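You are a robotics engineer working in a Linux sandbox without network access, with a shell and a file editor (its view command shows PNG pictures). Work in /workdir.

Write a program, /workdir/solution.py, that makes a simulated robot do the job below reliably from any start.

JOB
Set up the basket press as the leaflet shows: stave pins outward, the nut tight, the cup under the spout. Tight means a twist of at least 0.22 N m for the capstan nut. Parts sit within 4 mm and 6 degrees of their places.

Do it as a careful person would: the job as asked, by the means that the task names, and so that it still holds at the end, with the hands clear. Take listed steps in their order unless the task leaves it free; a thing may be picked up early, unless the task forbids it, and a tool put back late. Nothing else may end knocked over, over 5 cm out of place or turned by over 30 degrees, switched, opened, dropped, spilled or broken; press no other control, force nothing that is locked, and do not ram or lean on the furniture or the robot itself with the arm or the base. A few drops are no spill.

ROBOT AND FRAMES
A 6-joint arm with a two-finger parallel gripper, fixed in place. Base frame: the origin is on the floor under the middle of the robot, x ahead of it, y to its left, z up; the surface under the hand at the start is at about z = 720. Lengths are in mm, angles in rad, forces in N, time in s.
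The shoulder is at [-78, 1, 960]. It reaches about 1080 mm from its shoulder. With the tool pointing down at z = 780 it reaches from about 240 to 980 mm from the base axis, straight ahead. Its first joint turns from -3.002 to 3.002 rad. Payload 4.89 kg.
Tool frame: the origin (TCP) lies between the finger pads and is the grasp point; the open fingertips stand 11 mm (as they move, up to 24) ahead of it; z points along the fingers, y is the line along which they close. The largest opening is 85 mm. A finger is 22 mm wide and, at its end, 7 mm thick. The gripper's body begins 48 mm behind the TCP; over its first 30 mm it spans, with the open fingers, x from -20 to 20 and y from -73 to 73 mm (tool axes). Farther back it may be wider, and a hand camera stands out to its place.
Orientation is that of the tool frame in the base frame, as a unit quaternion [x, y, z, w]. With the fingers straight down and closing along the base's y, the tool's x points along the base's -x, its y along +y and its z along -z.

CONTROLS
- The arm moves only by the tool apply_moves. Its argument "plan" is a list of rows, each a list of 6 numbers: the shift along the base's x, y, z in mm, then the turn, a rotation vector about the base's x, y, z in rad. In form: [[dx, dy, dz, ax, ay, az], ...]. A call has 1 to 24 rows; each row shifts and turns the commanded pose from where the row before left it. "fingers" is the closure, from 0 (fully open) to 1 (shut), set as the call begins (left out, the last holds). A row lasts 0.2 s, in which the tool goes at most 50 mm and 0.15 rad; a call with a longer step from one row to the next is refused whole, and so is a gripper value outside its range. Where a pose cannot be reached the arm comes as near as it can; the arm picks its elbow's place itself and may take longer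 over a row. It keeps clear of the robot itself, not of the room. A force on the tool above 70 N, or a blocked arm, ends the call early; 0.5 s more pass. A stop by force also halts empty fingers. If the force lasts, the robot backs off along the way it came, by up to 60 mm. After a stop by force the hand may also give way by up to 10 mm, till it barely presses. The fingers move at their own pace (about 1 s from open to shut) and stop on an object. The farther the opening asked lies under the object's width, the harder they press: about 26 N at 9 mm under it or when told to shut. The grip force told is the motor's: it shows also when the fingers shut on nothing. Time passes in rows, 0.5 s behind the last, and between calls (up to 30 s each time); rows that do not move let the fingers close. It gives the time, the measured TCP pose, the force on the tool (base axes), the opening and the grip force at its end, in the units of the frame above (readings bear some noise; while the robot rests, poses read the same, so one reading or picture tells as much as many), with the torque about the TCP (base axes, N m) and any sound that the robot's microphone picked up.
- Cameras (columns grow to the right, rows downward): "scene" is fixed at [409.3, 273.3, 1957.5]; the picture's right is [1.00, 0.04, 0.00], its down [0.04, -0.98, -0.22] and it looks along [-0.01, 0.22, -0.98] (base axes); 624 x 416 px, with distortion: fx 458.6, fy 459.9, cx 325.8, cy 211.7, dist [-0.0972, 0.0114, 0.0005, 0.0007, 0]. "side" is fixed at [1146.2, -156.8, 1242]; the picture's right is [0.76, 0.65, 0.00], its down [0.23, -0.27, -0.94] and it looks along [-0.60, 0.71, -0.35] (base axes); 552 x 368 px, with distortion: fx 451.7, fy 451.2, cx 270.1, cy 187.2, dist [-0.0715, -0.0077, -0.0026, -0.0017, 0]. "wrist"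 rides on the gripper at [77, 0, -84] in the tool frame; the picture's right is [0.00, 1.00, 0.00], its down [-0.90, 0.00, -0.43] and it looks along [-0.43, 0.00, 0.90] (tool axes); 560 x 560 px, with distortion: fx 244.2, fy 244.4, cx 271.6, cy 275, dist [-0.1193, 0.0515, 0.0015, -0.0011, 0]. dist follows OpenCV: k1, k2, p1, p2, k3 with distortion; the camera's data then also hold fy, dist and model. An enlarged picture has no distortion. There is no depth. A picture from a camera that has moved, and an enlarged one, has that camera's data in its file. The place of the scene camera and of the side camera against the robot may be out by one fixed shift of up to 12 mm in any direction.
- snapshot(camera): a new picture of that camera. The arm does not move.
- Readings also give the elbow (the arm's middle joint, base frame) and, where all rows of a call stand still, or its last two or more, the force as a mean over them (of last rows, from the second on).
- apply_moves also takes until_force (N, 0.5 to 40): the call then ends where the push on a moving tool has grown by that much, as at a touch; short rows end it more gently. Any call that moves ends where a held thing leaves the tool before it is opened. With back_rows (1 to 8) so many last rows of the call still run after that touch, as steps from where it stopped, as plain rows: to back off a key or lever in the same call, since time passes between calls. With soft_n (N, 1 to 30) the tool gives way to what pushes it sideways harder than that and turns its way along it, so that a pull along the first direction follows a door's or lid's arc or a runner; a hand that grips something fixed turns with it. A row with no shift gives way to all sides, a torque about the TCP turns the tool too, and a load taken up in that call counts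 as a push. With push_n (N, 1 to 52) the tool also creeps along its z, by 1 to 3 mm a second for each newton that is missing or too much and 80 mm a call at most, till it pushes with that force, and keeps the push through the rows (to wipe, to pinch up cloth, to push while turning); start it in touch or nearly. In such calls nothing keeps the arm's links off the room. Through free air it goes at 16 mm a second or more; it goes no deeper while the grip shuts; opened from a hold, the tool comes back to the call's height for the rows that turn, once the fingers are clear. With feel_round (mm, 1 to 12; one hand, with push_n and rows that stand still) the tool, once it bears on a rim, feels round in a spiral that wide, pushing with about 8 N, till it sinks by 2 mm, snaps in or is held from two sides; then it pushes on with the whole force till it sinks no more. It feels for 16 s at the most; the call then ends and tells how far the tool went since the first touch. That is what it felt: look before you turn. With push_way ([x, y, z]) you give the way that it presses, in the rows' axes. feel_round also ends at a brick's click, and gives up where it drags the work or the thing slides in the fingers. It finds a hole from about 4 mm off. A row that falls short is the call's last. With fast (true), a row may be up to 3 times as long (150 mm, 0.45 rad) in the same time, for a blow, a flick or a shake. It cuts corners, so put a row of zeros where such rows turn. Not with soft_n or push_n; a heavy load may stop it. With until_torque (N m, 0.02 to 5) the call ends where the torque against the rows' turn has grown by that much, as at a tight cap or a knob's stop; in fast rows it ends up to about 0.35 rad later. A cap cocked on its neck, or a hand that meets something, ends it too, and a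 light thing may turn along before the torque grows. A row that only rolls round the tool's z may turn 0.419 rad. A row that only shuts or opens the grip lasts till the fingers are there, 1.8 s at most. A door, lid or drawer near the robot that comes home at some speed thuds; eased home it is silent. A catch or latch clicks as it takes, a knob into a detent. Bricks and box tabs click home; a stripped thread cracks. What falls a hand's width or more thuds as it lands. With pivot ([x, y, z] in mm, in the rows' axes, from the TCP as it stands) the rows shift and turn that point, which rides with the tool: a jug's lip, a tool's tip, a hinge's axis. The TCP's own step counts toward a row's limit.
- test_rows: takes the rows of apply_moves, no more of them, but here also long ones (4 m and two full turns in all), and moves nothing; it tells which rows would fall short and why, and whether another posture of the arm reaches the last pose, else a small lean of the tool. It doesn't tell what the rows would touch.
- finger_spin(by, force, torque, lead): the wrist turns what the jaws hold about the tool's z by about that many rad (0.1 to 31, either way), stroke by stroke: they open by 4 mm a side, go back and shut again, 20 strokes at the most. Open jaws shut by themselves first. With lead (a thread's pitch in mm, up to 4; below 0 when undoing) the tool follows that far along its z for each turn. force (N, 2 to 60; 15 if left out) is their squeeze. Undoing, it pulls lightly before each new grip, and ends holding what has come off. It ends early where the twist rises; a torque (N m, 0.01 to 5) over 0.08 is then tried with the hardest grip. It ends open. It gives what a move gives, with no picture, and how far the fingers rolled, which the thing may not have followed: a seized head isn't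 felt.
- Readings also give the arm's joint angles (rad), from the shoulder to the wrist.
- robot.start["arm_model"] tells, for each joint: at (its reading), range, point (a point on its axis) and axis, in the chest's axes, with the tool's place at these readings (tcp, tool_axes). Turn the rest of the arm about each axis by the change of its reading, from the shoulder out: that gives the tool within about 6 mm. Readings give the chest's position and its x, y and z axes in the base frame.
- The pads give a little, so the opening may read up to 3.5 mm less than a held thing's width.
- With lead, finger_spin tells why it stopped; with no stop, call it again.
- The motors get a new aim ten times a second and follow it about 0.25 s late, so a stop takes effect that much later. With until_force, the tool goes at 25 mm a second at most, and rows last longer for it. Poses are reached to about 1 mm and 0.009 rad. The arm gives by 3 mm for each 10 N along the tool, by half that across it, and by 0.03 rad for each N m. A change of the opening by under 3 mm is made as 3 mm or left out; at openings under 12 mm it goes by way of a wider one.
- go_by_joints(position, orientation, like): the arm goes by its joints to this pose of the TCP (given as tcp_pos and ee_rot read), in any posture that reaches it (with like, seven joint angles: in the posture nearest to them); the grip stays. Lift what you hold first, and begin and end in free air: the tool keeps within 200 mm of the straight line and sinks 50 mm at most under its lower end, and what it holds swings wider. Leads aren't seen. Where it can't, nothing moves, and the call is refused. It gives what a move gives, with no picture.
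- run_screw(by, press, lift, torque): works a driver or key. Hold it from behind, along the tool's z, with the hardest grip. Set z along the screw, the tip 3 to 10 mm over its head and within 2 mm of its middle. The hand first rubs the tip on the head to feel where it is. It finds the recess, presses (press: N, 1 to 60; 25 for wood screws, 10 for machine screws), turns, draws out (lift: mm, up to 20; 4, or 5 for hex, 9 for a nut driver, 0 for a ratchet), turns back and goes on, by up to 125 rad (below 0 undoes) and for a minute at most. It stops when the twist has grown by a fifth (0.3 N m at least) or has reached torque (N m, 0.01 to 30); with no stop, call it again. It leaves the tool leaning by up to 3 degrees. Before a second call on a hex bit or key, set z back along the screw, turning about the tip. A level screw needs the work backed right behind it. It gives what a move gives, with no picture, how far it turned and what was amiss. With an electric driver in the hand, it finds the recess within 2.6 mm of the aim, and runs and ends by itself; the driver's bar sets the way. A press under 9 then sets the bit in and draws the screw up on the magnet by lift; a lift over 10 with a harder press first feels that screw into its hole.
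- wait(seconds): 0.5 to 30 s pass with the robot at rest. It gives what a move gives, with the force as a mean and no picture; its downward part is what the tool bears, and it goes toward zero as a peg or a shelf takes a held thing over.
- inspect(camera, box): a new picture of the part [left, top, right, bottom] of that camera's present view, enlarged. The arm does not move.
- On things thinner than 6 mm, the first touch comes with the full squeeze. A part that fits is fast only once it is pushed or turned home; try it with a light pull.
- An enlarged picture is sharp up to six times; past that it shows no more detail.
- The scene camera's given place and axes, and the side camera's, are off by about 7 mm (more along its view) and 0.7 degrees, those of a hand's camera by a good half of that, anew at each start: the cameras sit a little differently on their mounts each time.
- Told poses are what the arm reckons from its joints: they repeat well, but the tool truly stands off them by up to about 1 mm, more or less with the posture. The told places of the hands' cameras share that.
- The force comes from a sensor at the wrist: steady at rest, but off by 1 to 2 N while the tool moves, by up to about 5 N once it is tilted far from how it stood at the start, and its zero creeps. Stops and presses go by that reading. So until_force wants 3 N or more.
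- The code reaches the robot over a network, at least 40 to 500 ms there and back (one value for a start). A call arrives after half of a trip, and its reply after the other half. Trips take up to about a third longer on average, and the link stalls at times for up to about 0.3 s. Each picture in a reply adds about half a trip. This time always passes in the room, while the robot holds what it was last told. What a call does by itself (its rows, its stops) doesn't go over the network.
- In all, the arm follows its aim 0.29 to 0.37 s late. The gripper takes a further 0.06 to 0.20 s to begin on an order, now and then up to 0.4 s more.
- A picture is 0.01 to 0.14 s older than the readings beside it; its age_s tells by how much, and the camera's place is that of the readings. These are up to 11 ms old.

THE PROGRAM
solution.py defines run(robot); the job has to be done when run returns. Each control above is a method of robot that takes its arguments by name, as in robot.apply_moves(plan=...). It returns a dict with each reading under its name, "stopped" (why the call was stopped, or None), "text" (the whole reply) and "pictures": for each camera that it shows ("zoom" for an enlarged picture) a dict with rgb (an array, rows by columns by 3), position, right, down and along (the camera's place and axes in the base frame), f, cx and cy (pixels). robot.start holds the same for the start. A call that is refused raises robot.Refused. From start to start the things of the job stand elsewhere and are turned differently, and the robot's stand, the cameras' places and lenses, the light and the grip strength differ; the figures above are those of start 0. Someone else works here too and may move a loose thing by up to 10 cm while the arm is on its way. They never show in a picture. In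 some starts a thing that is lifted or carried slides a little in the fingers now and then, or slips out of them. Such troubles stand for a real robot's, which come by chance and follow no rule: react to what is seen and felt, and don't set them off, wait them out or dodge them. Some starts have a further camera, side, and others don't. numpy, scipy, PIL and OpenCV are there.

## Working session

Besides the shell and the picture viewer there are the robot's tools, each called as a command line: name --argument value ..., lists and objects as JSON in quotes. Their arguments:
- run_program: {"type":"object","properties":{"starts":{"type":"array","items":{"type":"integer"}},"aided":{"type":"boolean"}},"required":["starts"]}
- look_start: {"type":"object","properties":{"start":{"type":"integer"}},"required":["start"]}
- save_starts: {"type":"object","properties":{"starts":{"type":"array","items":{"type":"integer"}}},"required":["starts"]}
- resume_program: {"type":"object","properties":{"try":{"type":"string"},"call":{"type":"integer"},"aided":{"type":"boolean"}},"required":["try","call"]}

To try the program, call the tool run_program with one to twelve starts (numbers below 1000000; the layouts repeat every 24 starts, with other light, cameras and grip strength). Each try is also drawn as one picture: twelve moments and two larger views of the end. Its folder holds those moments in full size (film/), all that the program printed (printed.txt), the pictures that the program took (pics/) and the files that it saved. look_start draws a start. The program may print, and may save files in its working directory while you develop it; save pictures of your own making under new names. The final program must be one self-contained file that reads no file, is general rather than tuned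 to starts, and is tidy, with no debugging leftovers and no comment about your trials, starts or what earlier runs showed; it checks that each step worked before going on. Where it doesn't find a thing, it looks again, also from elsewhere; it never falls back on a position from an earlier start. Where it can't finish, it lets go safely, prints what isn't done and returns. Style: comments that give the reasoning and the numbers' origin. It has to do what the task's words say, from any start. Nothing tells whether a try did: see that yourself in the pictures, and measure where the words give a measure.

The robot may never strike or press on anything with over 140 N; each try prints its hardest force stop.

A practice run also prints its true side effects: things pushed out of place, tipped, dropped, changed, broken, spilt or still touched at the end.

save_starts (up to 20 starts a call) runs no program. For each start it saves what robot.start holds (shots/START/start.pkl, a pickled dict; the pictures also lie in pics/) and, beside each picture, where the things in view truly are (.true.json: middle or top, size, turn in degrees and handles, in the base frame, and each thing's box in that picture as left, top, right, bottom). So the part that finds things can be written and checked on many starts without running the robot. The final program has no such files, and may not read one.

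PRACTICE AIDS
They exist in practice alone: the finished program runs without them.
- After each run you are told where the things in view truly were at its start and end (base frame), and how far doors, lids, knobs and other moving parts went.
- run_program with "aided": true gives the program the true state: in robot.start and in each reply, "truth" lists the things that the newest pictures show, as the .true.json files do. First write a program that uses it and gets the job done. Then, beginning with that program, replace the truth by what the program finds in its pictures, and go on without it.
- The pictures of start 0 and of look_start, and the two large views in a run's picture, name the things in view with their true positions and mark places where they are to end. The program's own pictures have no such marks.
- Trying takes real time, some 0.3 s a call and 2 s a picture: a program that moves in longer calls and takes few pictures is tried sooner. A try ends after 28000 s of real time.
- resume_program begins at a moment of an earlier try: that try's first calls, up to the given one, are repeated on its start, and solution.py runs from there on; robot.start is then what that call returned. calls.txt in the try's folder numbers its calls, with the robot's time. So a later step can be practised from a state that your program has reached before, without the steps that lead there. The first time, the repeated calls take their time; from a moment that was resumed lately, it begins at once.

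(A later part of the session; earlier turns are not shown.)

run_program --starts '[25,26,27,28,29,30,37,38]'

```text
start 25: the program ran to its end; ended at 2209 s after 1039 calls; force stops 0; side effects: none; picture: runs/036_start25/film.png
truly, at the start (base frame, mm): press stave middle [90.0, 603.0, 769.0], turned -135.0 degrees; press stave middle [-210.0, 740.0, 769.0], turned -179.0 degrees; press stave middle [337.0, 867.0, 769.0], turned -129.0 degrees; press stave middle [-48.0, 587.0, 769.0], turned -82.0 degrees; press stave middle [225.0, 501.0, 769.0], turned -5.0 degrees; press stave middle [-161.0, 879.0, 769.0], turned -11.0 degrees; press stave middle [-202.0, 675.0, 769.0], turned -44.0 degrees; press stave middle [142.0, 896.0, 769.0], turned -141.0 degrees; press stave middle [183.0, 629.0, 769.0], turned -4.0 degrees; press stave middle [475.0, 877.0, 769.0], turned -179.0 degrees; steel hoop middle [740.0, 730.0, 729.0], turned 178.0 degrees; pulp bag middle [182.0, 715.0, 745.0], turned -92.0 degrees; half plate middle [568.0, 544.0, 734.0], turned 166.0 degrees; pressing block middle [54.0, 513.0, 735.0], turned -113.0 degrees; pulp bag middle [239.0, 564.0, 745.0], turned 170.0 degrees; half plate middle [777.0, 574.0, 734.0], turned -7.0 degrees
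truly, at the end (base frame, mm): press stave middle [331.0, 639.0, 841.0], turned 180.0 degrees; press stave middle [330.0, 780.0, 841.0], turned 0.0 degrees; press stave middle [372.0, 767.0, 841.0], turned -36.0 degrees; press stave middle [372.0, 653.0, 841.0], turned -144.0 degrees; press stave middle [289.0, 767.0, 841.0], turned 36.0 degrees; press stave middle [263.0, 688.0, 841.0], turned 108.0 degrees; press stave middle [397.0, 688.0, 841.0], turned -108.0 degrees; press stave middle [288.0, 653.0, 841.0], turned 144.0 degrees; press stave middle [398.0, 731.0, 841.0], turned -72.0 degrees; press stave middle [263.0, 732.0, 841.0], turned 72.0 degrees; steel hoop middle [330.0, 711.0, 873.0], turned 180.0 degrees; pulp bag middle [328.0, 743.0, 835.0], turned 1.0 degrees; half plate middle [329.0, 678.0, 874.0], turned 180.0 degrees; pressing block middle [307.0, 711.0, 903.0], turned 1.0 degrees; pulp bag middle [331.0, 678.0, 835.0], turned -179.0 degrees; half plate middle [331.0, 743.0, 874.0], turned 0.0 degrees

start 26: the program ran to its end; ended at 1901 s after 983 calls; force stops 0; side effects: none; picture: runs/036_start26/film.png
truly, at the start (base frame, mm): press stave middle [641.0, 273.0, 769.0], turned -10.0 degrees; press stave middle [491.0, 202.0, 769.0], turned 119.0 degrees; press stave middle [846.0, 458.0, 769.0], turned -105.0 degrees; press stave middle [743.0, 103.0, 769.0], turned -148.0 degrees; press stave middle [834.0, 15.0, 769.0], turned 132.0 degrees; press stave middle [889.0, 472.0, 769.0], turned 96.0 degrees; press stave middle [882.0, 130.0, 769.0], turned -22.0 degrees; press stave middle [572.0, 395.0, 769.0], turned -166.0 degrees; press stave middle [856.0, -40.0, 769.0], turned -120.0 degrees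; press stave middle [519.0, 107.0, 769.0], turned 9.0 degrees; steel hoop middle [918.0, -391.0, 729.0], turned -85.0 degrees; pulp bag middle [588.0, 486.0, 745.0], turned -100.0 degrees; half plate middle [746.0, -413.0, 734.0], turned -85.0 degrees; pressing block middle [614.0, 124.0, 735.0], turned 90.0 degrees; pulp bag middle [565.0, 220.0, 745.0], turned 101.0 degrees; half plate middle [608.0, -336.0, 734.0], turned 64.0 degrees
truly, at the end (base frame, mm): press stave middle [688.0, 38.0, 841.0], turned 18.0 degrees; press stave middle [732.0, -97.0, 841.0], turned -162.0 degrees; press stave middle [780.0, -30.0, 841.0], turned -90.0 degrees; press stave middle [652.0, 12.0, 841.0], turned 54.0 degrees; press stave middle [767.0, -71.0, 841.0], turned -126.0 degrees; press stave middle [688.0, -96.0, 841.0], turned 162.0 degrees; press stave middle [639.0, -29.0, 841.0], turned 90.0 degrees; press stave middle [653.0, -71.0, 841.0], turned 125.0 degrees; press stave middle [732.0, 38.0, 841.0], turned -18.0 degrees; press stave middle [767.0, 12.0, 841.0], turned -54.0 degrees; steel hoop middle [711.0, -29.0, 873.0], turned 90.0 degrees; pulp bag middle [743.0, -30.0, 835.0], turned -90.0 degrees; half plate middle [741.0, -29.0, 874.0], turned -90.0 degrees; pressing block middle [709.0, -9.0, 903.0], turned 91.0 degrees; pulp bag middle [677.0, -30.0, 835.0], turned 90.0 degrees; half plate middle [677.0, -32.0, 874.0], turned 90.0 degrees

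start 27: the program ran to its end; ended at 1402 s after 947 calls; force stops 0; side effects: none; picture: runs/036_start27/film.png
truly, at the start (base frame, mm): press stave middle [438.0, 362.0, 769.0], turned -51.0 degrees; press stave middle [514.0, 41.0, 769.0], turned -39.0 degrees; press stave middle [570.0, 169.0, 769.0], turned 147.0 degrees; press stave middle [726.0, 229.0, 769.0], turned -57.0 degrees; press stave middle [824.0, 251.0, 769.0], turned -25.0 degrees; press stave middle [612.0, 136.0, 769.0], turned 160.0 degrees; press stave middle [629.0, 505.0, 769.0], turned 146.0 degrees; press stave middle [810.0, 339.0, 769.0], turned 159.0 degrees; press stave middle [394.0, 422.0, 769.0], turned 30.0 degrees; press stave middle [748.0, 299.0, 769.0], turned -100.0 degrees; steel hoop middle [1036.0, -90.0, 729.0], turned 126.0 degrees; pulp bag middle [411.0, 262.0, 745.0], turned 65.0 degrees; half plate middle [814.0, -173.0, 734.0], turned -39.0 degrees; pressing block middle [584.0, 44.0, 735.0], turned -47.0 degrees; pulp bag middle [501.0, 148.0, 745.0], turned -54.0 degrees; half plate middle [953.0, -297.0, 734.0], turned -69.0 degrees
truly, at the end (base frame, mm): press stave middle [739.0, 155.0, 841.0], turned 27.0 degrees; press stave middle [834.0, 60.0, 841.0], turned -117.0 degrees; press stave middle [841.0, 103.0, 841.0], turned -81.0 degrees; press stave middle [820.0, 142.0, 841.0], turned -45.0 degrees; press stave middle [803.0, 29.0, 841.0], turned -153.0 degrees; press stave middle [760.0, 22.0, 841.0], turned 171.0 degrees; press stave middle [781.0, 161.0, 841.0], turned -9.0 degrees; press stave middle [701.0, 80.0, 841.0], turned 99.0 degrees; press stave middle [708.0, 124.0, 841.0], turned 63.0 degrees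; press stave middle [721.0, 42.0, 841.0], turned 135.0 degrees; steel hoop middle [770.0, 91.0, 873.0], turned 135.0 degrees; pulp bag middle [795.0, 114.0, 835.0], turned -45.0 degrees; half plate middle [748.0, 68.0, 874.0], turned 135.0 degrees; pressing block middle [755.0, 108.0, 903.0], turned 135.0 degrees; pulp bag middle [747.0, 69.0, 835.0], turned 133.0 degrees; half plate middle [794.0, 115.0, 874.0], turned -45.0 degrees

start 28: the program ran to its end; ended at 1469 s after 796 calls; force stops 0; side effects: none; picture: runs/036_start28/film.png
truly, at the start (base frame, mm): press stave middle [1.0, 861.0, 769.0], turned -145.0 degrees; press stave middle [-162.0, 502.0, 769.0], turned 46.0 degrees; press stave middle [-138.0, 754.0, 769.0], turned -176.0 degrees; press stave middle [66.0, 812.0, 769.0], turned 39.0 degrees; press stave middle [213.0, 480.0, 769.0], turned 116.0 degrees; press stave middle [-90.0, 856.0, 769.0], turned -167.0 degrees; press stave middle [-34.0, 563.0, 769.0], turned -63.0 degrees; press stave middle [-102.0, 542.0, 769.0], turned -138.0 degrees; press stave middle [208.0, 825.0, 769.0], turned -123.0 degrees; press stave middle [150.0, 661.0, 769.0], turned -175.0 degrees; steel hoop middle [711.0, 807.0, 729.0], turned 40.0 degrees; pulp bag middle [6.0, 486.0, 745.0], turned -10.0 degrees; half plate middle [512.0, 509.0, 734.0], turned 72.0 degrees; pressing block middle [125.0, 483.0, 735.0], turned 153.0 degrees; pulp bag middle [269.0, 503.0, 745.0], turned -90.0 degrees; half plate middle [773.0, 618.0, 734.0], turned -179.0 degrees
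truly, at the end (base frame, mm): press stave middle [321.0, 602.0, 841.0], turned -144.0 degrees; press stave middle [238.0, 603.0, 841.0], turned 144.0 degrees; press stave middle [213.0, 639.0, 841.0], turned 108.0 degrees; press stave middle [213.0, 682.0, 841.0], turned 72.0 degrees; press stave middle [321.0, 717.0, 841.0], turned -36.0 degrees; press stave middle [239.0, 717.0, 841.0], turned 36.0 degrees; press stave middle [347.0, 682.0, 841.0], turned -72.0 degrees; press stave middle [280.0, 590.0, 841.0], turned 179.0 degrees; press stave middle [280.0, 730.0, 841.0], turned 0.0 degrees; press stave middle [347.0, 638.0, 841.0], turned -108.0 degrees; steel hoop middle [280.0, 660.0, 873.0], turned 0.0 degrees; pulp bag middle [281.0, 693.0, 835.0], turned 0.0 degrees; half plate middle [280.0, 693.0, 874.0], turned 0.0 degrees; pressing block middle [303.0, 660.0, 903.0], turned 179.0 degrees; pulp bag middle [280.0, 628.0, 835.0], turned 180.0 degrees; half plate middle [280.0, 628.0, 874.0], turned 180.0 degrees

start 29: the program ran to its end; ended at 1689 s after 863 calls; force stops 0; side effects: none; picture: runs/036_start29/film.png
truly, at the start (base frame, mm): press stave middle [200.0, 458.0, 769.0], turned 168.0 degrees; press stave middle [431.0, 628.0, 769.0], turned -149.0 degrees; press stave middle [135.0, 541.0, 769.0], turned 89.0 degrees; press stave middle [455.0, 194.0, 769.0], turned 138.0 degrees; press stave middle [377.0, 337.0, 769.0], turned -151.0 degrees; press stave middle [527.0, 383.0, 769.0], turned -101.0 degrees; press stave middle [378.0, 600.0, 769.0], turned 156.0 degrees; press stave middle [322.0, 607.0, 769.0], turned -139.0 degrees; press stave middle [541.0, 606.0, 769.0], turned 141.0 degrees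; press stave middle [687.0, 380.0, 769.0], turned -15.0 degrees; steel hoop middle [977.0, 68.0, 729.0], turned -179.0 degrees; pulp bag middle [288.0, 378.0, 745.0], turned 70.0 degrees; half plate middle [653.0, -43.0, 734.0], turned 175.0 degrees; pressing block middle [511.0, 137.0, 735.0], turned -111.0 degrees; pulp bag middle [429.0, 279.0, 745.0], turned -130.0 degrees; half plate middle [782.0, -124.0, 734.0], turned 6.0 degrees
truly, at the end (base frame, mm): press stave middle [693.0, 202.0, 841.0], turned -117.0 degrees; press stave middle [618.0, 164.0, 841.0], turned 171.0 degrees; press stave middle [580.0, 183.0, 841.0], turned 134.0 degrees; press stave middle [560.0, 222.0, 841.0], turned 99.0 degrees; press stave middle [699.0, 244.0, 841.0], turned -81.0 degrees; press stave middle [597.0, 296.0, 841.0], turned 27.0 degrees; press stave middle [567.0, 266.0, 841.0], turned 63.0 degrees; press stave middle [661.0, 170.0, 841.0], turned -153.0 degrees; press stave middle [640.0, 303.0, 841.0], turned -9.0 degrees; press stave middle [679.0, 283.0, 841.0], turned -45.0 degrees; steel hoop middle [629.0, 234.0, 873.0], turned 135.0 degrees; pulp bag middle [653.0, 258.0, 835.0], turned -44.0 degrees; half plate middle [605.0, 211.0, 874.0], turned 135.0 degrees; pressing block middle [612.0, 248.0, 903.0], turned -45.0 degrees; pulp bag middle [607.0, 210.0, 835.0], turned 135.0 degrees; half plate middle [653.0, 256.0, 874.0], turned -45.0 degrees

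start 30: the program ran to its end; ended at 1328 s after 758 calls; force stops 0; side effects: none; picture: runs/036_start30/film.png
truly, at the start (base frame, mm): press stave middle [495.0, 447.0, 769.0], turned 101.0 degrees; press stave middle [547.0, 163.0, 769.0], turned 126.0 degrees; press stave middle [707.0, 183.0, 769.0], turned 2.0 degrees; press stave middle [604.0, -175.0, 769.0], turned 176.0 degrees; press stave middle [798.0, 119.0, 769.0], turned -140.0 degrees; press stave middle [405.0, 443.0, 769.0], turned 41.0 degrees; press stave middle [345.0, 78.0, 769.0], turned 11.0 degrees; press stave middle [795.0, 33.0, 769.0], turned 157.0 degrees; press stave middle [614.0, 134.0, 769.0], turned 17.0 degrees; press stave middle [523.0, 496.0, 769.0], turned 144.0 degrees; steel hoop middle [980.0, -205.0, 729.0], turned -87.0 degrees; pulp bag middle [289.0, 242.0, 745.0], turned -61.0 degrees; half plate middle [735.0, -323.0, 734.0], turned -43.0 degrees; pressing block middle [510.0, -95.0, 735.0], turned -72.0 degrees; pulp bag middle [426.0, 28.0, 745.0], turned 78.0 degrees; half plate middle [883.0, -368.0, 734.0], turned 121.0 degrees
truly, at the end (base frame, mm): press stave middle [735.0, -4.0, 841.0], turned -81.0 degrees; press stave middle [615.0, -63.0, 841.0], turned 135.0 degrees; press stave middle [632.0, 49.0, 841.0], turned 27.0 degrees; press stave middle [654.0, -84.0, 841.0], turned 171.0 degrees; press stave middle [675.0, 56.0, 841.0], turned -9.0 degrees; press stave middle [697.0, -77.0, 841.0], turned -153.0 degrees; press stave middle [727.0, -46.0, 841.0], turned -117.0 degrees; press stave middle [602.0, 18.0, 841.0], turned 63.0 degrees; press stave middle [595.0, -26.0, 841.0], turned 99.0 degrees; press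 stave middle [715.0, 36.0, 841.0], turned -45.0 degrees; steel hoop middle [664.0, -15.0, 873.0], turned -45.0 degrees; pulp bag middle [642.0, -38.0, 835.0], turned 134.0 degrees; half plate middle [642.0, -37.0, 874.0], turned 135.0 degrees; pressing block middle [648.0, 1.0, 903.0], turned 134.0 degrees; pulp bag middle [688.0, 9.0, 835.0], turned -45.0 degrees; half plate middle [688.0, 8.0, 874.0], turned -45.0 degrees

start 37: the program ran to its end; ended at 3125 s after 1486 calls; force stops 0; side effects: none; picture: runs/036_start37/film.png
truly, at the start (base frame, mm): press stave middle [425.0, -52.0, 769.0], turned 118.0 degrees; press stave middle [589.0, 129.0, 769.0], turned -149.0 degrees; press stave middle [874.0, -60.0, 769.0], turned -21.0 degrees; press stave middle [416.0, -364.0, 769.0], turned 119.0 degrees; press stave middle [536.0, -40.0, 769.0], turned 175.0 degrees; press stave middle [625.0, -201.0, 769.0], turned 124.0 degrees; press stave middle [447.0, 149.0, 769.0], turned -21.0 degrees; press stave middle [474.0, -63.0, 769.0], turned 176.0 degrees; press stave middle [784.0, 157.0, 769.0], turned -17.0 degrees; press stave middle [772.0, -322.0, 769.0], turned 124.0 degrees; steel hoop middle [601.0, -819.0, 729.0], turned -67.0 degrees; pulp bag middle [486.0, 46.0, 745.0], turned 171.0 degrees; half plate middle [486.0, -618.0, 734.0], turned -124.0 degrees; pressing block middle [432.0, -252.0, 735.0], turned -1.0 degrees; pulp bag middle [475.0, -148.0, 745.0], turned -16.0 degrees; half plate middle [435.0, -783.0, 734.0], turned 103.0 degrees
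truly, at the end (base frame, mm): press stave middle [553.0, -288.0, 841.0], turned 54.0 degrees; press stave middle [588.0, -263.0, 841.0], turned 18.0 degrees; press stave middle [667.0, -371.0, 841.0], turned -126.0 degrees; press stave middle [552.0, -371.0, 841.0], turned 126.0 degrees; press stave middle [680.0, -330.0, 841.0], turned -90.0 degrees; press stave middle [631.0, -263.0, 841.0], turned -18.0 degrees; press stave middle [632.0, -397.0, 841.0], turned -162.0 degrees; press stave middle [667.0, -289.0, 841.0], turned -54.0 degrees; press stave middle [588.0, -397.0, 841.0], turned 162.0 degrees; press stave middle [540.0, -330.0, 841.0], turned 90.0 degrees; steel hoop middle [611.0, -331.0, 873.0], turned -90.0 degrees; pulp bag middle [577.0, -329.0, 835.0], turned 90.0 degrees; half plate middle [576.0, -330.0, 874.0], turned 89.0 degrees; pressing block middle [610.0, -351.0, 903.0], turned 91.0 degrees; pulp bag middle [642.0, -330.0, 835.0], turned -90.0 degrees; half plate middle [643.0, -329.0, 874.0], turned -90.0 degrees

start 38: the program ran to its end; ended at 1505 s after 831 calls; force stops 0; side effects: none; picture: runs/036_start38/film.png
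truly, at the start (base frame, mm): press stave middle [224.0, 477.0, 769.0], turned 11.0 degrees; press stave middle [338.0, 554.0, 769.0], turned 175.0 degrees; press stave middle [310.0, 385.0, 769.0], turned -128.0 degrees; press stave middle [568.0, 132.0, 769.0], turned 135.0 degrees; press stave middle [797.0, 303.0, 769.0], turned 69.0 degrees; press stave middle [429.0, 678.0, 769.0], turned -9.0 degrees; press stave middle [484.0, 606.0, 769.0], turned 92.0 degrees; press stave middle [265.0, 320.0, 769.0], turned -76.0 degrees; press stave middle [688.0, 389.0, 769.0], turned -39.0 degrees; press stave middle [605.0, 459.0, 769.0], turned -99.0 degrees; steel hoop middle [1020.0, 33.0, 729.0], turned 79.0 degrees; pulp bag middle [150.0, 456.0, 745.0], turned 140.0 degrees; half plate middle [737.0, -63.0, 734.0], turned 119.0 degrees; pressing block middle [472.0, 154.0, 735.0], turned 7.0 degrees; pulp bag middle [378.0, 293.0, 745.0], turned -28.0 degrees; half plate middle [879.0, -179.0, 734.0], turned -123.0 degrees
truly, at the end (base frame, mm): press stave middle [692.0, 202.0, 841.0], turned -117.0 degrees; press stave middle [567.0, 265.0, 841.0], turned 63.0 degrees; press stave middle [679.0, 283.0, 841.0], turned -45.0 degrees; press stave middle [580.0, 184.0, 841.0], turned 135.0 degrees; press stave middle [662.0, 171.0, 841.0], turned -153.0 degrees; press stave middle [641.0, 303.0, 841.0], turned -9.0 degrees; press stave middle [699.0, 245.0, 841.0], turned -81.0 degrees; press stave middle [597.0, 296.0, 841.0], turned 27.0 degrees; press stave middle [560.0, 223.0, 841.0], turned 99.0 degrees; press stave middle [619.0, 163.0, 841.0], turned 171.0 degrees; steel hoop middle [630.0, 234.0, 873.0], turned -45.0 degrees; pulp bag middle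 [606.0, 211.0, 835.0], turned 136.0 degrees; half plate middle [653.0, 255.0, 874.0], turned -45.0 degrees; pressing block middle [644.0, 217.0, 903.0], turned -46.0 degrees; pulp bag middle [654.0, 257.0, 835.0], turned -47.0 degrees; half plate middle [606.0, 211.0, 874.0], turned 135.0 degrees
```

```bash
cd /workdir; for d in runs/036_start*; do echo "== $d"; grep -a "PRINT\|SEARCH\|GAVE\|DONE\|DRAG\|NOROUTE\|Error\|seek\|doubted\|SWUNG\|SHORT\|HOOK" $d/log.txt | cut -c1-150 | head -60; grep -a FINAL $d/log.txt | cut -c8-260;  grep -a twist $d/log.txt | tail -1; done
```

```text
== runs/036_start25
[ 470] PRINT Trying again: the stave has left the fingers.
[ 495]    seek stave [ 113.68 -131.93   24.52] tilt 81 score 0.63 v028
[ 559]    seek stave [ 110.71 -159.91   17.13] tilt 90 score 0.68 v030
[ 612]    seek stave [ 109.91 -161.12   16.86] tilt 90 score 0.64 v032
[ 672]    seek stave [ 110.34 -159.33   49.  ] tilt 0 score 0.85 v034
[1155] PRINT Trying again: the hand met something on its way.
[1178]    doubted [('block', [-277.0, -198.0, 15.0], np.float64(0.01))]
[1182]    seek block [-212.34 -191.29   15.1 ] tilt 0 score 0.87 v080
[1301]    SWUNG? [ 0.53 -1.11 -0.25  0.06  0.22 -0.  ] 0.17 0.54 v091
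[1908]    SWUNG? [ 6.65 -4.39 -4.14 -0.53 -1.09 -0.04] 0.15 0.66 v100
[1920] PRINT Trying again: the cup isn't seen in its place.
[1949]    seek cup [128.38  -0.16  33.25] tilt 1 score 0.74 v103
[2017] DONE
FINAL True [('hoop', [-0.0, -0.9, -0.4, -0.2, 0.0, -0.1]), ('block', [0.3, -1.0, -0.5, -0.4, -0.2, -0.2]), ('block', [1.6, 1.0, 0.1, -0.1, -0.5, 0.5]), ('cup', [-0.5, -0.3, 0.0, -0.0, 0.0, -0.5])]
[1876]    twist 0.352 gap 32.0
== runs/036_start26
[ 383] PRINT Trying again: the stave has left the fingers.
[ 405]    seek stave [-200.6   -67.63   18.17] tilt 103 score 0.85 v026
[ 426] PRINT Trying again: the stave has left the fingers.
[ 446]    seek stave [-207.34 -126.77    5.13] tilt 90 score 0.81 v027
[ 493]    seek stave [-264.95 -144.61   49.  ] tilt 0 score 0.90 v029
[ 837] PRINT Trying again: the plate doesn't go down into its place.
[1018] PRINT Trying again: the disc has left the fingers.
[1046]    seek disc [-123.23   92.8    16.74] tilt 15 score 0.66 v085
[1096] PRINT Trying again: the nut has left the fingers.
[1122]    seek nut [-155.41  174.28   16.16] tilt 91 score 0.62 v090
[1185]    seek nut [-522.88  -95.15   13.5 ] tilt 0 score 0.71 v092
[1732] DONE
FINAL True [('hoop', [0.7, -1.3, -0.6, -0.3, -0.1, -0.3]), ('block', [-0.9, 0.3, -0.5, -0.1, 0.0, 0.3]), ('block', [-0.5, -0.9, 0.3, -0.1, -1.3, 0.9]), ('cup', [1.2, -0.5, -0.0, 0.1, -0.3, 1.0])]
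[1672]    twist 0.282 gap 31.9
== runs/036_start27
[ 667] PRINT Trying again: the plate has left the fingers.
[ 683]    seek plate [359.85 -81.91  14.05] tilt 0 score 0.74 v059
[ 813] DRAG disc False
[ 848] DRAG disc False
[ 848] PRINT Trying again: no way is found to take the disc.
[ 866] DRAG disc False
[ 866] PRINT Trying again: no way is found to take the disc.
[ 882] DRAG disc False
[ 882] PRINT Trying again: no way is found to take the disc.
[ 899] DRAG disc False
[ 899] PRINT Trying again: no way is found to take the disc.
[ 915] DRAG disc False
[ 915] PRINT Trying again: no way is found to take the disc.
[ 930] DRAG disc False
[ 930] PRINT Trying again: no way is found to take the disc.
[ 945] DRAG disc False
[ 945] PRINT Trying again: no way is found to take the disc.
[ 961] DRAG disc False
[ 961] PRINT Trying again: no way is found to take the disc.
[ 976] DRAG disc False
[ 976] PRINT Trying again: no way is found to take the disc.
[ 992] DRAG disc False
[ 992] PRINT Trying again: no way is found to take the disc.
[1008] DRAG disc False
[1008] PRINT Trying again: no way is found to take the disc.
[1024] DRAG disc False
[1024] PRINT Trying again: no way is found to take the disc.
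[1039] DRAG disc False
[1039] PRINT Trying again: no way is found to take the disc.
[1054] DRAG disc False
[1054] PRINT Trying again: no way is found to take the disc.
[1070] DRAG disc False
[1070] PRINT Trying again: no way is found to take the disc.
[1086] DRAG disc False
[1086] PRINT Trying again: no way is found to take the disc.
[1101] DRAG disc False
[1101] PRINT Trying again: no way is found to take the disc.
[1116] DRAG disc False
[1116] PRINT Trying again: no way is found to take the disc.
[1132] DRAG disc False
[1132] PRINT Trying again: no way is found to take the disc.
[1147] DRAG disc False
[1147] PRINT Trying again: no way is found to take the disc.
[1164] DRAG disc False
[1164] PRINT Trying again: no way is found to take the disc.
[1180] DRAG disc False
[1180] PRINT Trying again: no way is found to take the disc.
[1196] DRAG disc False
[1196] PRINT Trying again: no way is found to take the disc.
[1212] DRAG disc False
[1212] PRINT Trying again: no way is found to take the disc.
[1228] DRAG disc False
[1228] PRINT Trying again: no way is found to take the disc.
[1243] DRAG disc False
[1243] PRINT Trying again: no way is found to take the disc.
[1259] DRAG disc False
[1259] PRINT Trying again: no way is found to take the disc.
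[1273] DRAG disc False
[1273] PRINT Trying again: no way is found to take the disc.
[1288] DRAG disc False
== runs/036_start28
[1416] DONE
FINAL True [('hoop', [0.0, -0.1, -0.1, -0.1, 0.1, -0.3]), ('block', [0.2, -0.4, 0.1, -0.9, -0.0, -0.1]), ('block', [-0.4, -0.2, -0.3, 0.6, 0.1, -1.0]), ('cup', [-1.0, -0.3, 0.6, 0.1, -0.1, -0.6])]
[1355]    twist 0.330 gap 32.1
== runs/036_start29
[ 488] PRINT Trying again: the stave has left the fingers.
[ 508]    seek stave [-376.85   79.39   25.74] tilt 72 score 0.87 v038
[ 560]    seek stave [-548.75   49.25   49.  ] tilt 0 score 0.88 v040
[ 734] PRINT Trying again: the plate isn't between the fingers as planned.
[ 769]    seek plate [ 303.6  -139.35   14.05] tilt 0 score 0.83 v059
[1547] DONE
FINAL True [('hoop', [-0.3, 0.2, -0.1, 0.1, -0.1, 0.2]), ('block', [-1.2, 0.9, 0.1, 1.0, -0.1, 0.8]), ('block', [-1.6, 0.5, 0.1, -0.9, 0.1, 0.3]), ('cup', [0.5, -0.9, 0.6, -0.1, -0.1, -0.1])]
[1486]    twist 0.442 gap 32.0
== runs/036_start30
[1244] DONE
FINAL True [('hoop', [-0.1, 0.6, -0.3, 0.1, -0.1, -0.1]), ('block', [0.1, -0.9, -0.2, -0.6, -0.3, 0.3]), ('block', [0.9, -0.7, 1.0, -0.2, 0.6, -0.7]), ('cup', [0.8, -1.0, 0.1, -0.0, -0.1, 1.3])]
[1184]    twist 0.368 gap 29.6
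== runs/036_start37
[ 220] PRINT Trying again: the bag has left the fingers.
[ 247]    seek bag [-381.14 -138.65   23.4 ] tilt 0 score 0.70 v006
[ 622] PRINT Trying again: the stave has slid too far in the fingers.
[ 960] PRINT Trying again: the nut has left the fingers.
[ 992]    seek nut [-392.73  192.35   13.5 ] tilt 0 score 0.66 v082
[1572] PRINT Trying again: the cup isn't between the fingers as planned.
[1599]    seek cup [274.95 120.92  27.89] tilt 167 score 0.53 v088
[1623]    SWUNG? [-0.1   1.11  0.15 -0.13 -0.03 -0.  ] 0.23 0.32 v089
[1652]    seek cup [ 351.98 -198.26   26.72] tilt 78 score 0.06 v091
[1652] SEARCH call 874
[1705]    seek cup [-709.4   -82.74   43.99] tilt 112 score 0.28 v092
[1706]    seek cup [-387.36 -285.85  129.95] tilt 85 score -0.12 v093
[1708]    seek cup [-230.15 -277.89  246.99] tilt 117 score 0.03 v094
[1710]    seek cup [  7.67 -59.99  72.9 ] tilt 34 score -0.43 v095
[1712]    seek cup [ 335.88 -210.98   21.66] tilt 82 score 0.21 v096
[1714]    seek cup [ 341.46 -210.42   26.43] tilt 82 score 0.35 v097
[1716]    seek cup [ 355.96 -201.92   33.8 ] tilt 98 score 0.12 v098
[1718]    seek cup [639.51 218.62 138.41] tilt 90 score -0.24 v099
[1720]    seek cup [279.4  -94.8   25.56] tilt 171 score 0.26 v100
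[1722]    seek cup [279.98 -96.52  25.  ] tilt 86 score 0.52 v101
[1724]    seek cup [ -2.1  -53.52  73.3 ] tilt 25 score -0.72 v102
[1726]    seek cup [-168.58  -65.71   24.29] tilt 79 score 0.04 v103
[1728]    seek cup [-467.05  187.77   23.68] tilt 92 score -0.16 v104
[1730]    seek cup [-712.15  -94.31   37.66] tilt 68 score 0.32 v105
[1731]    seek cup [-512.76  214.89   28.25] tilt 94 score 0.26 v106
[1733]    seek cup [-511.87  214.89   28.22] tilt 94 score 0.25 v107
[1735]    seek cup [-310.8   342.17  242.34] tilt 126 score 0.15 v108
[1737]    seek cup [108.38 263.61  29.81] tilt 57 score -0.03 v109
[1739]    seek cup [257.3  369.1  171.54] tilt 131 score -0.18 v110
[1741]    seek cup [402.49 359.3  156.55] tilt 38 score -0.36 v111
[1742]    seek cup [548.12 323.04  83.27] tilt 49 score -0.05 v112
[1782]    seek cup [132.4    0.01  31.  ] tilt 8 score -0.16 v113
[1809]    seek cup [ 350.6  -213.22   23.97] tilt 89 score 0.01 v114
[1832]    seek cup [-823.69  -82.01   82.36] tilt 66 score -0.20 v115
[1857]    doubted [('nut', [0.0, 0.0, 231.0], np.float64(0.11))]
[1867]    seek nut [  0.37   0.14 232.9 ] tilt 3 score 0.29 v116
[1870]    seek cup [-216.56 -140.61  129.38] tilt 130 score 0.39 v117
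[1870] SEARCH call 977
[1934]    seek nut [-621.55 -305.41  181.52] tilt 72 score -0.31 v118
[1935]    seek nut [-293.63 -276.6   243.61] tilt 120 score -0.49 v119
[1938]    seek nut [ -70.67 -255.92  283.97] tilt 73 score -0.42 v120
[1942]    seek nut [ -7.9  -27.72 144.43] tilt 150 score -0.36 v121
[1945]    seek nut [ 34.47 -32.   140.86] tilt 44 score -0.64 v122
[1947]    seek nut [ 213.73 -280.77  248.21] tilt 121 score -0.46 v123
[1949]    seek nut [699.54  21.76 187.59] tilt 34 score -0.10 v124
[1952]    seek nut [566.64 151.24 236.12] tilt 26 score -0.12 v125
[1955]    seek nut [ 165.39 -119.73  250.71] tilt 117 score -0.24 v126
[1958]    seek nut [61.35 26.35 47.18] tilt 156 score 0.05 v127
[1963]    seek nut [-47.78  33.57 126.16] tilt 111 score -0.53 v128
[1968]    seek nut [-47.95  -4.01  57.79] tilt 91 score -0.05 v129
[1971]    seek nut [-224.96 -120.65  248.16] tilt 47 score -0.41 v130
[1973]    seek nut [-654.08  133.44  271.98] tilt 144 score -0.45 v131
[1974]    seek nut [-615.28  355.41  217.09] tilt 48 score -0.29 v132
[1977]    seek nut [-379.33  386.34  230.47] tilt 82 score -0.50 v133
[1979]    seek nut [-169.23  349.01  104.73] tilt 77 score -0.23 v134
[1983]    seek nut [ 10.76 274.74  20.96] tilt 27 score -0.03 v135
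[1986]    seek nut [133.18 288.76  20.89] tilt 125 score -0.15 v136
[1988]    seek nut [475.76 325.9  254.12] tilt 54 score -0.20 v137
[1990]    seek nut [583.11 152.12 236.57] tilt 155 score -0.15 v138
[2028]    doubted [('disc', [0.0, 1.0, 208.0], np.float64(0.23))]
[1553]    twist 0.340 gap 32.0
== runs/036_start38
[1397] DONE
FINAL True [('hoop', [0.1, 1.0, -0.3, -0.2, -0.0, -0.3]), ('block', [-1.4, 0.2, 0.3, 1.2, -0.2, -0.6]), ('block', [0.0, 0.5, 0.5, 0.3, -0.0, -0.1]), ('cup', [-1.2, -0.3, 0.2, 0.2, 0.2, -0.3])]
[1337]    twist 0.353 gap 31.9
```

```bash
cd /workdir; ls dev dev/src runs | head -150; wc -l dev/src/*.py
```

```text
dev:
build.py
core.py
dd.py
drops
e1.py
e10.py
e11.py
e12.py
e2.py
e3.py
e4.py
e5.py
e6.py
e7.py
e8.py
e9.py
gt.pkl
hd.py
hooks.py
lib0.py
lint.py
m1.pkl
m1.py
m2.py
m3.pkl
m3.py
m4.py
m5.py
m6.py
m7.py
m8.py
mont.py
pv.py
src
src_011
src_020
src_030
src_035
src_036
sumlog.sh
sv.py
t1.py
t10.py
t11.py
t12.py
t13.py
t14.py
t15.py
t16.py
t17.py
t18.py
t19.py
t2.py
t20.py
t21.py
t22.py
t23.py
t24.py
t25.py
t26.py
t27.py
t28.py
t29.py
t3.py
t30.py
t31.py
t32.py
t33.py
t34.py
t35.py
t36.py
t37.py
t38.py
t4.py
t5.py
t6.py
t7.py
t8.py
t9.py
vis0.py

dev/src:
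00_head.py
10_geom.py
20_models.py
30_arm.py
40_vision.py
45_find.py
47_hunt.py
50_plan.py
60_job.py

runs:
002_start1
003_start0
005_start0
006_start0
007_start0
007_start17
007_start5
007_start7
008_start1
008_start10
008_start16
008_start17
008_start2
008_start3
008_start4
008_start5
008_start6
008_start7
008_start8
008_start9
009_start0
010_start0
011_start0
011_start2
011_start4
011_start5
012_start0
013_start0
014_start0
014_start1
014_start2
014_start3
014_start4
014_start5
015_start0
016_start1
016_start3
016_start6
016_start7
016_start8
017_start0
018_start0
019_start1
019_start2
019_start3
019_start4
019_start5
019_start7
020_start1
020_start10
020_start11
020_start12
020_start13
020_start14
020_start15
020_start16
    41 dev/src/00_head.py
   165 dev/src/10_geom.py
   135 dev/src/20_models.py
   156 dev/src/30_arm.py
   287 dev/src/40_vision.py
   212 dev/src/45_find.py
   191 dev/src/47_hunt.py
   524 dev/src/50_plan.py
   690 dev/src/60_job.py
  2401 total
```

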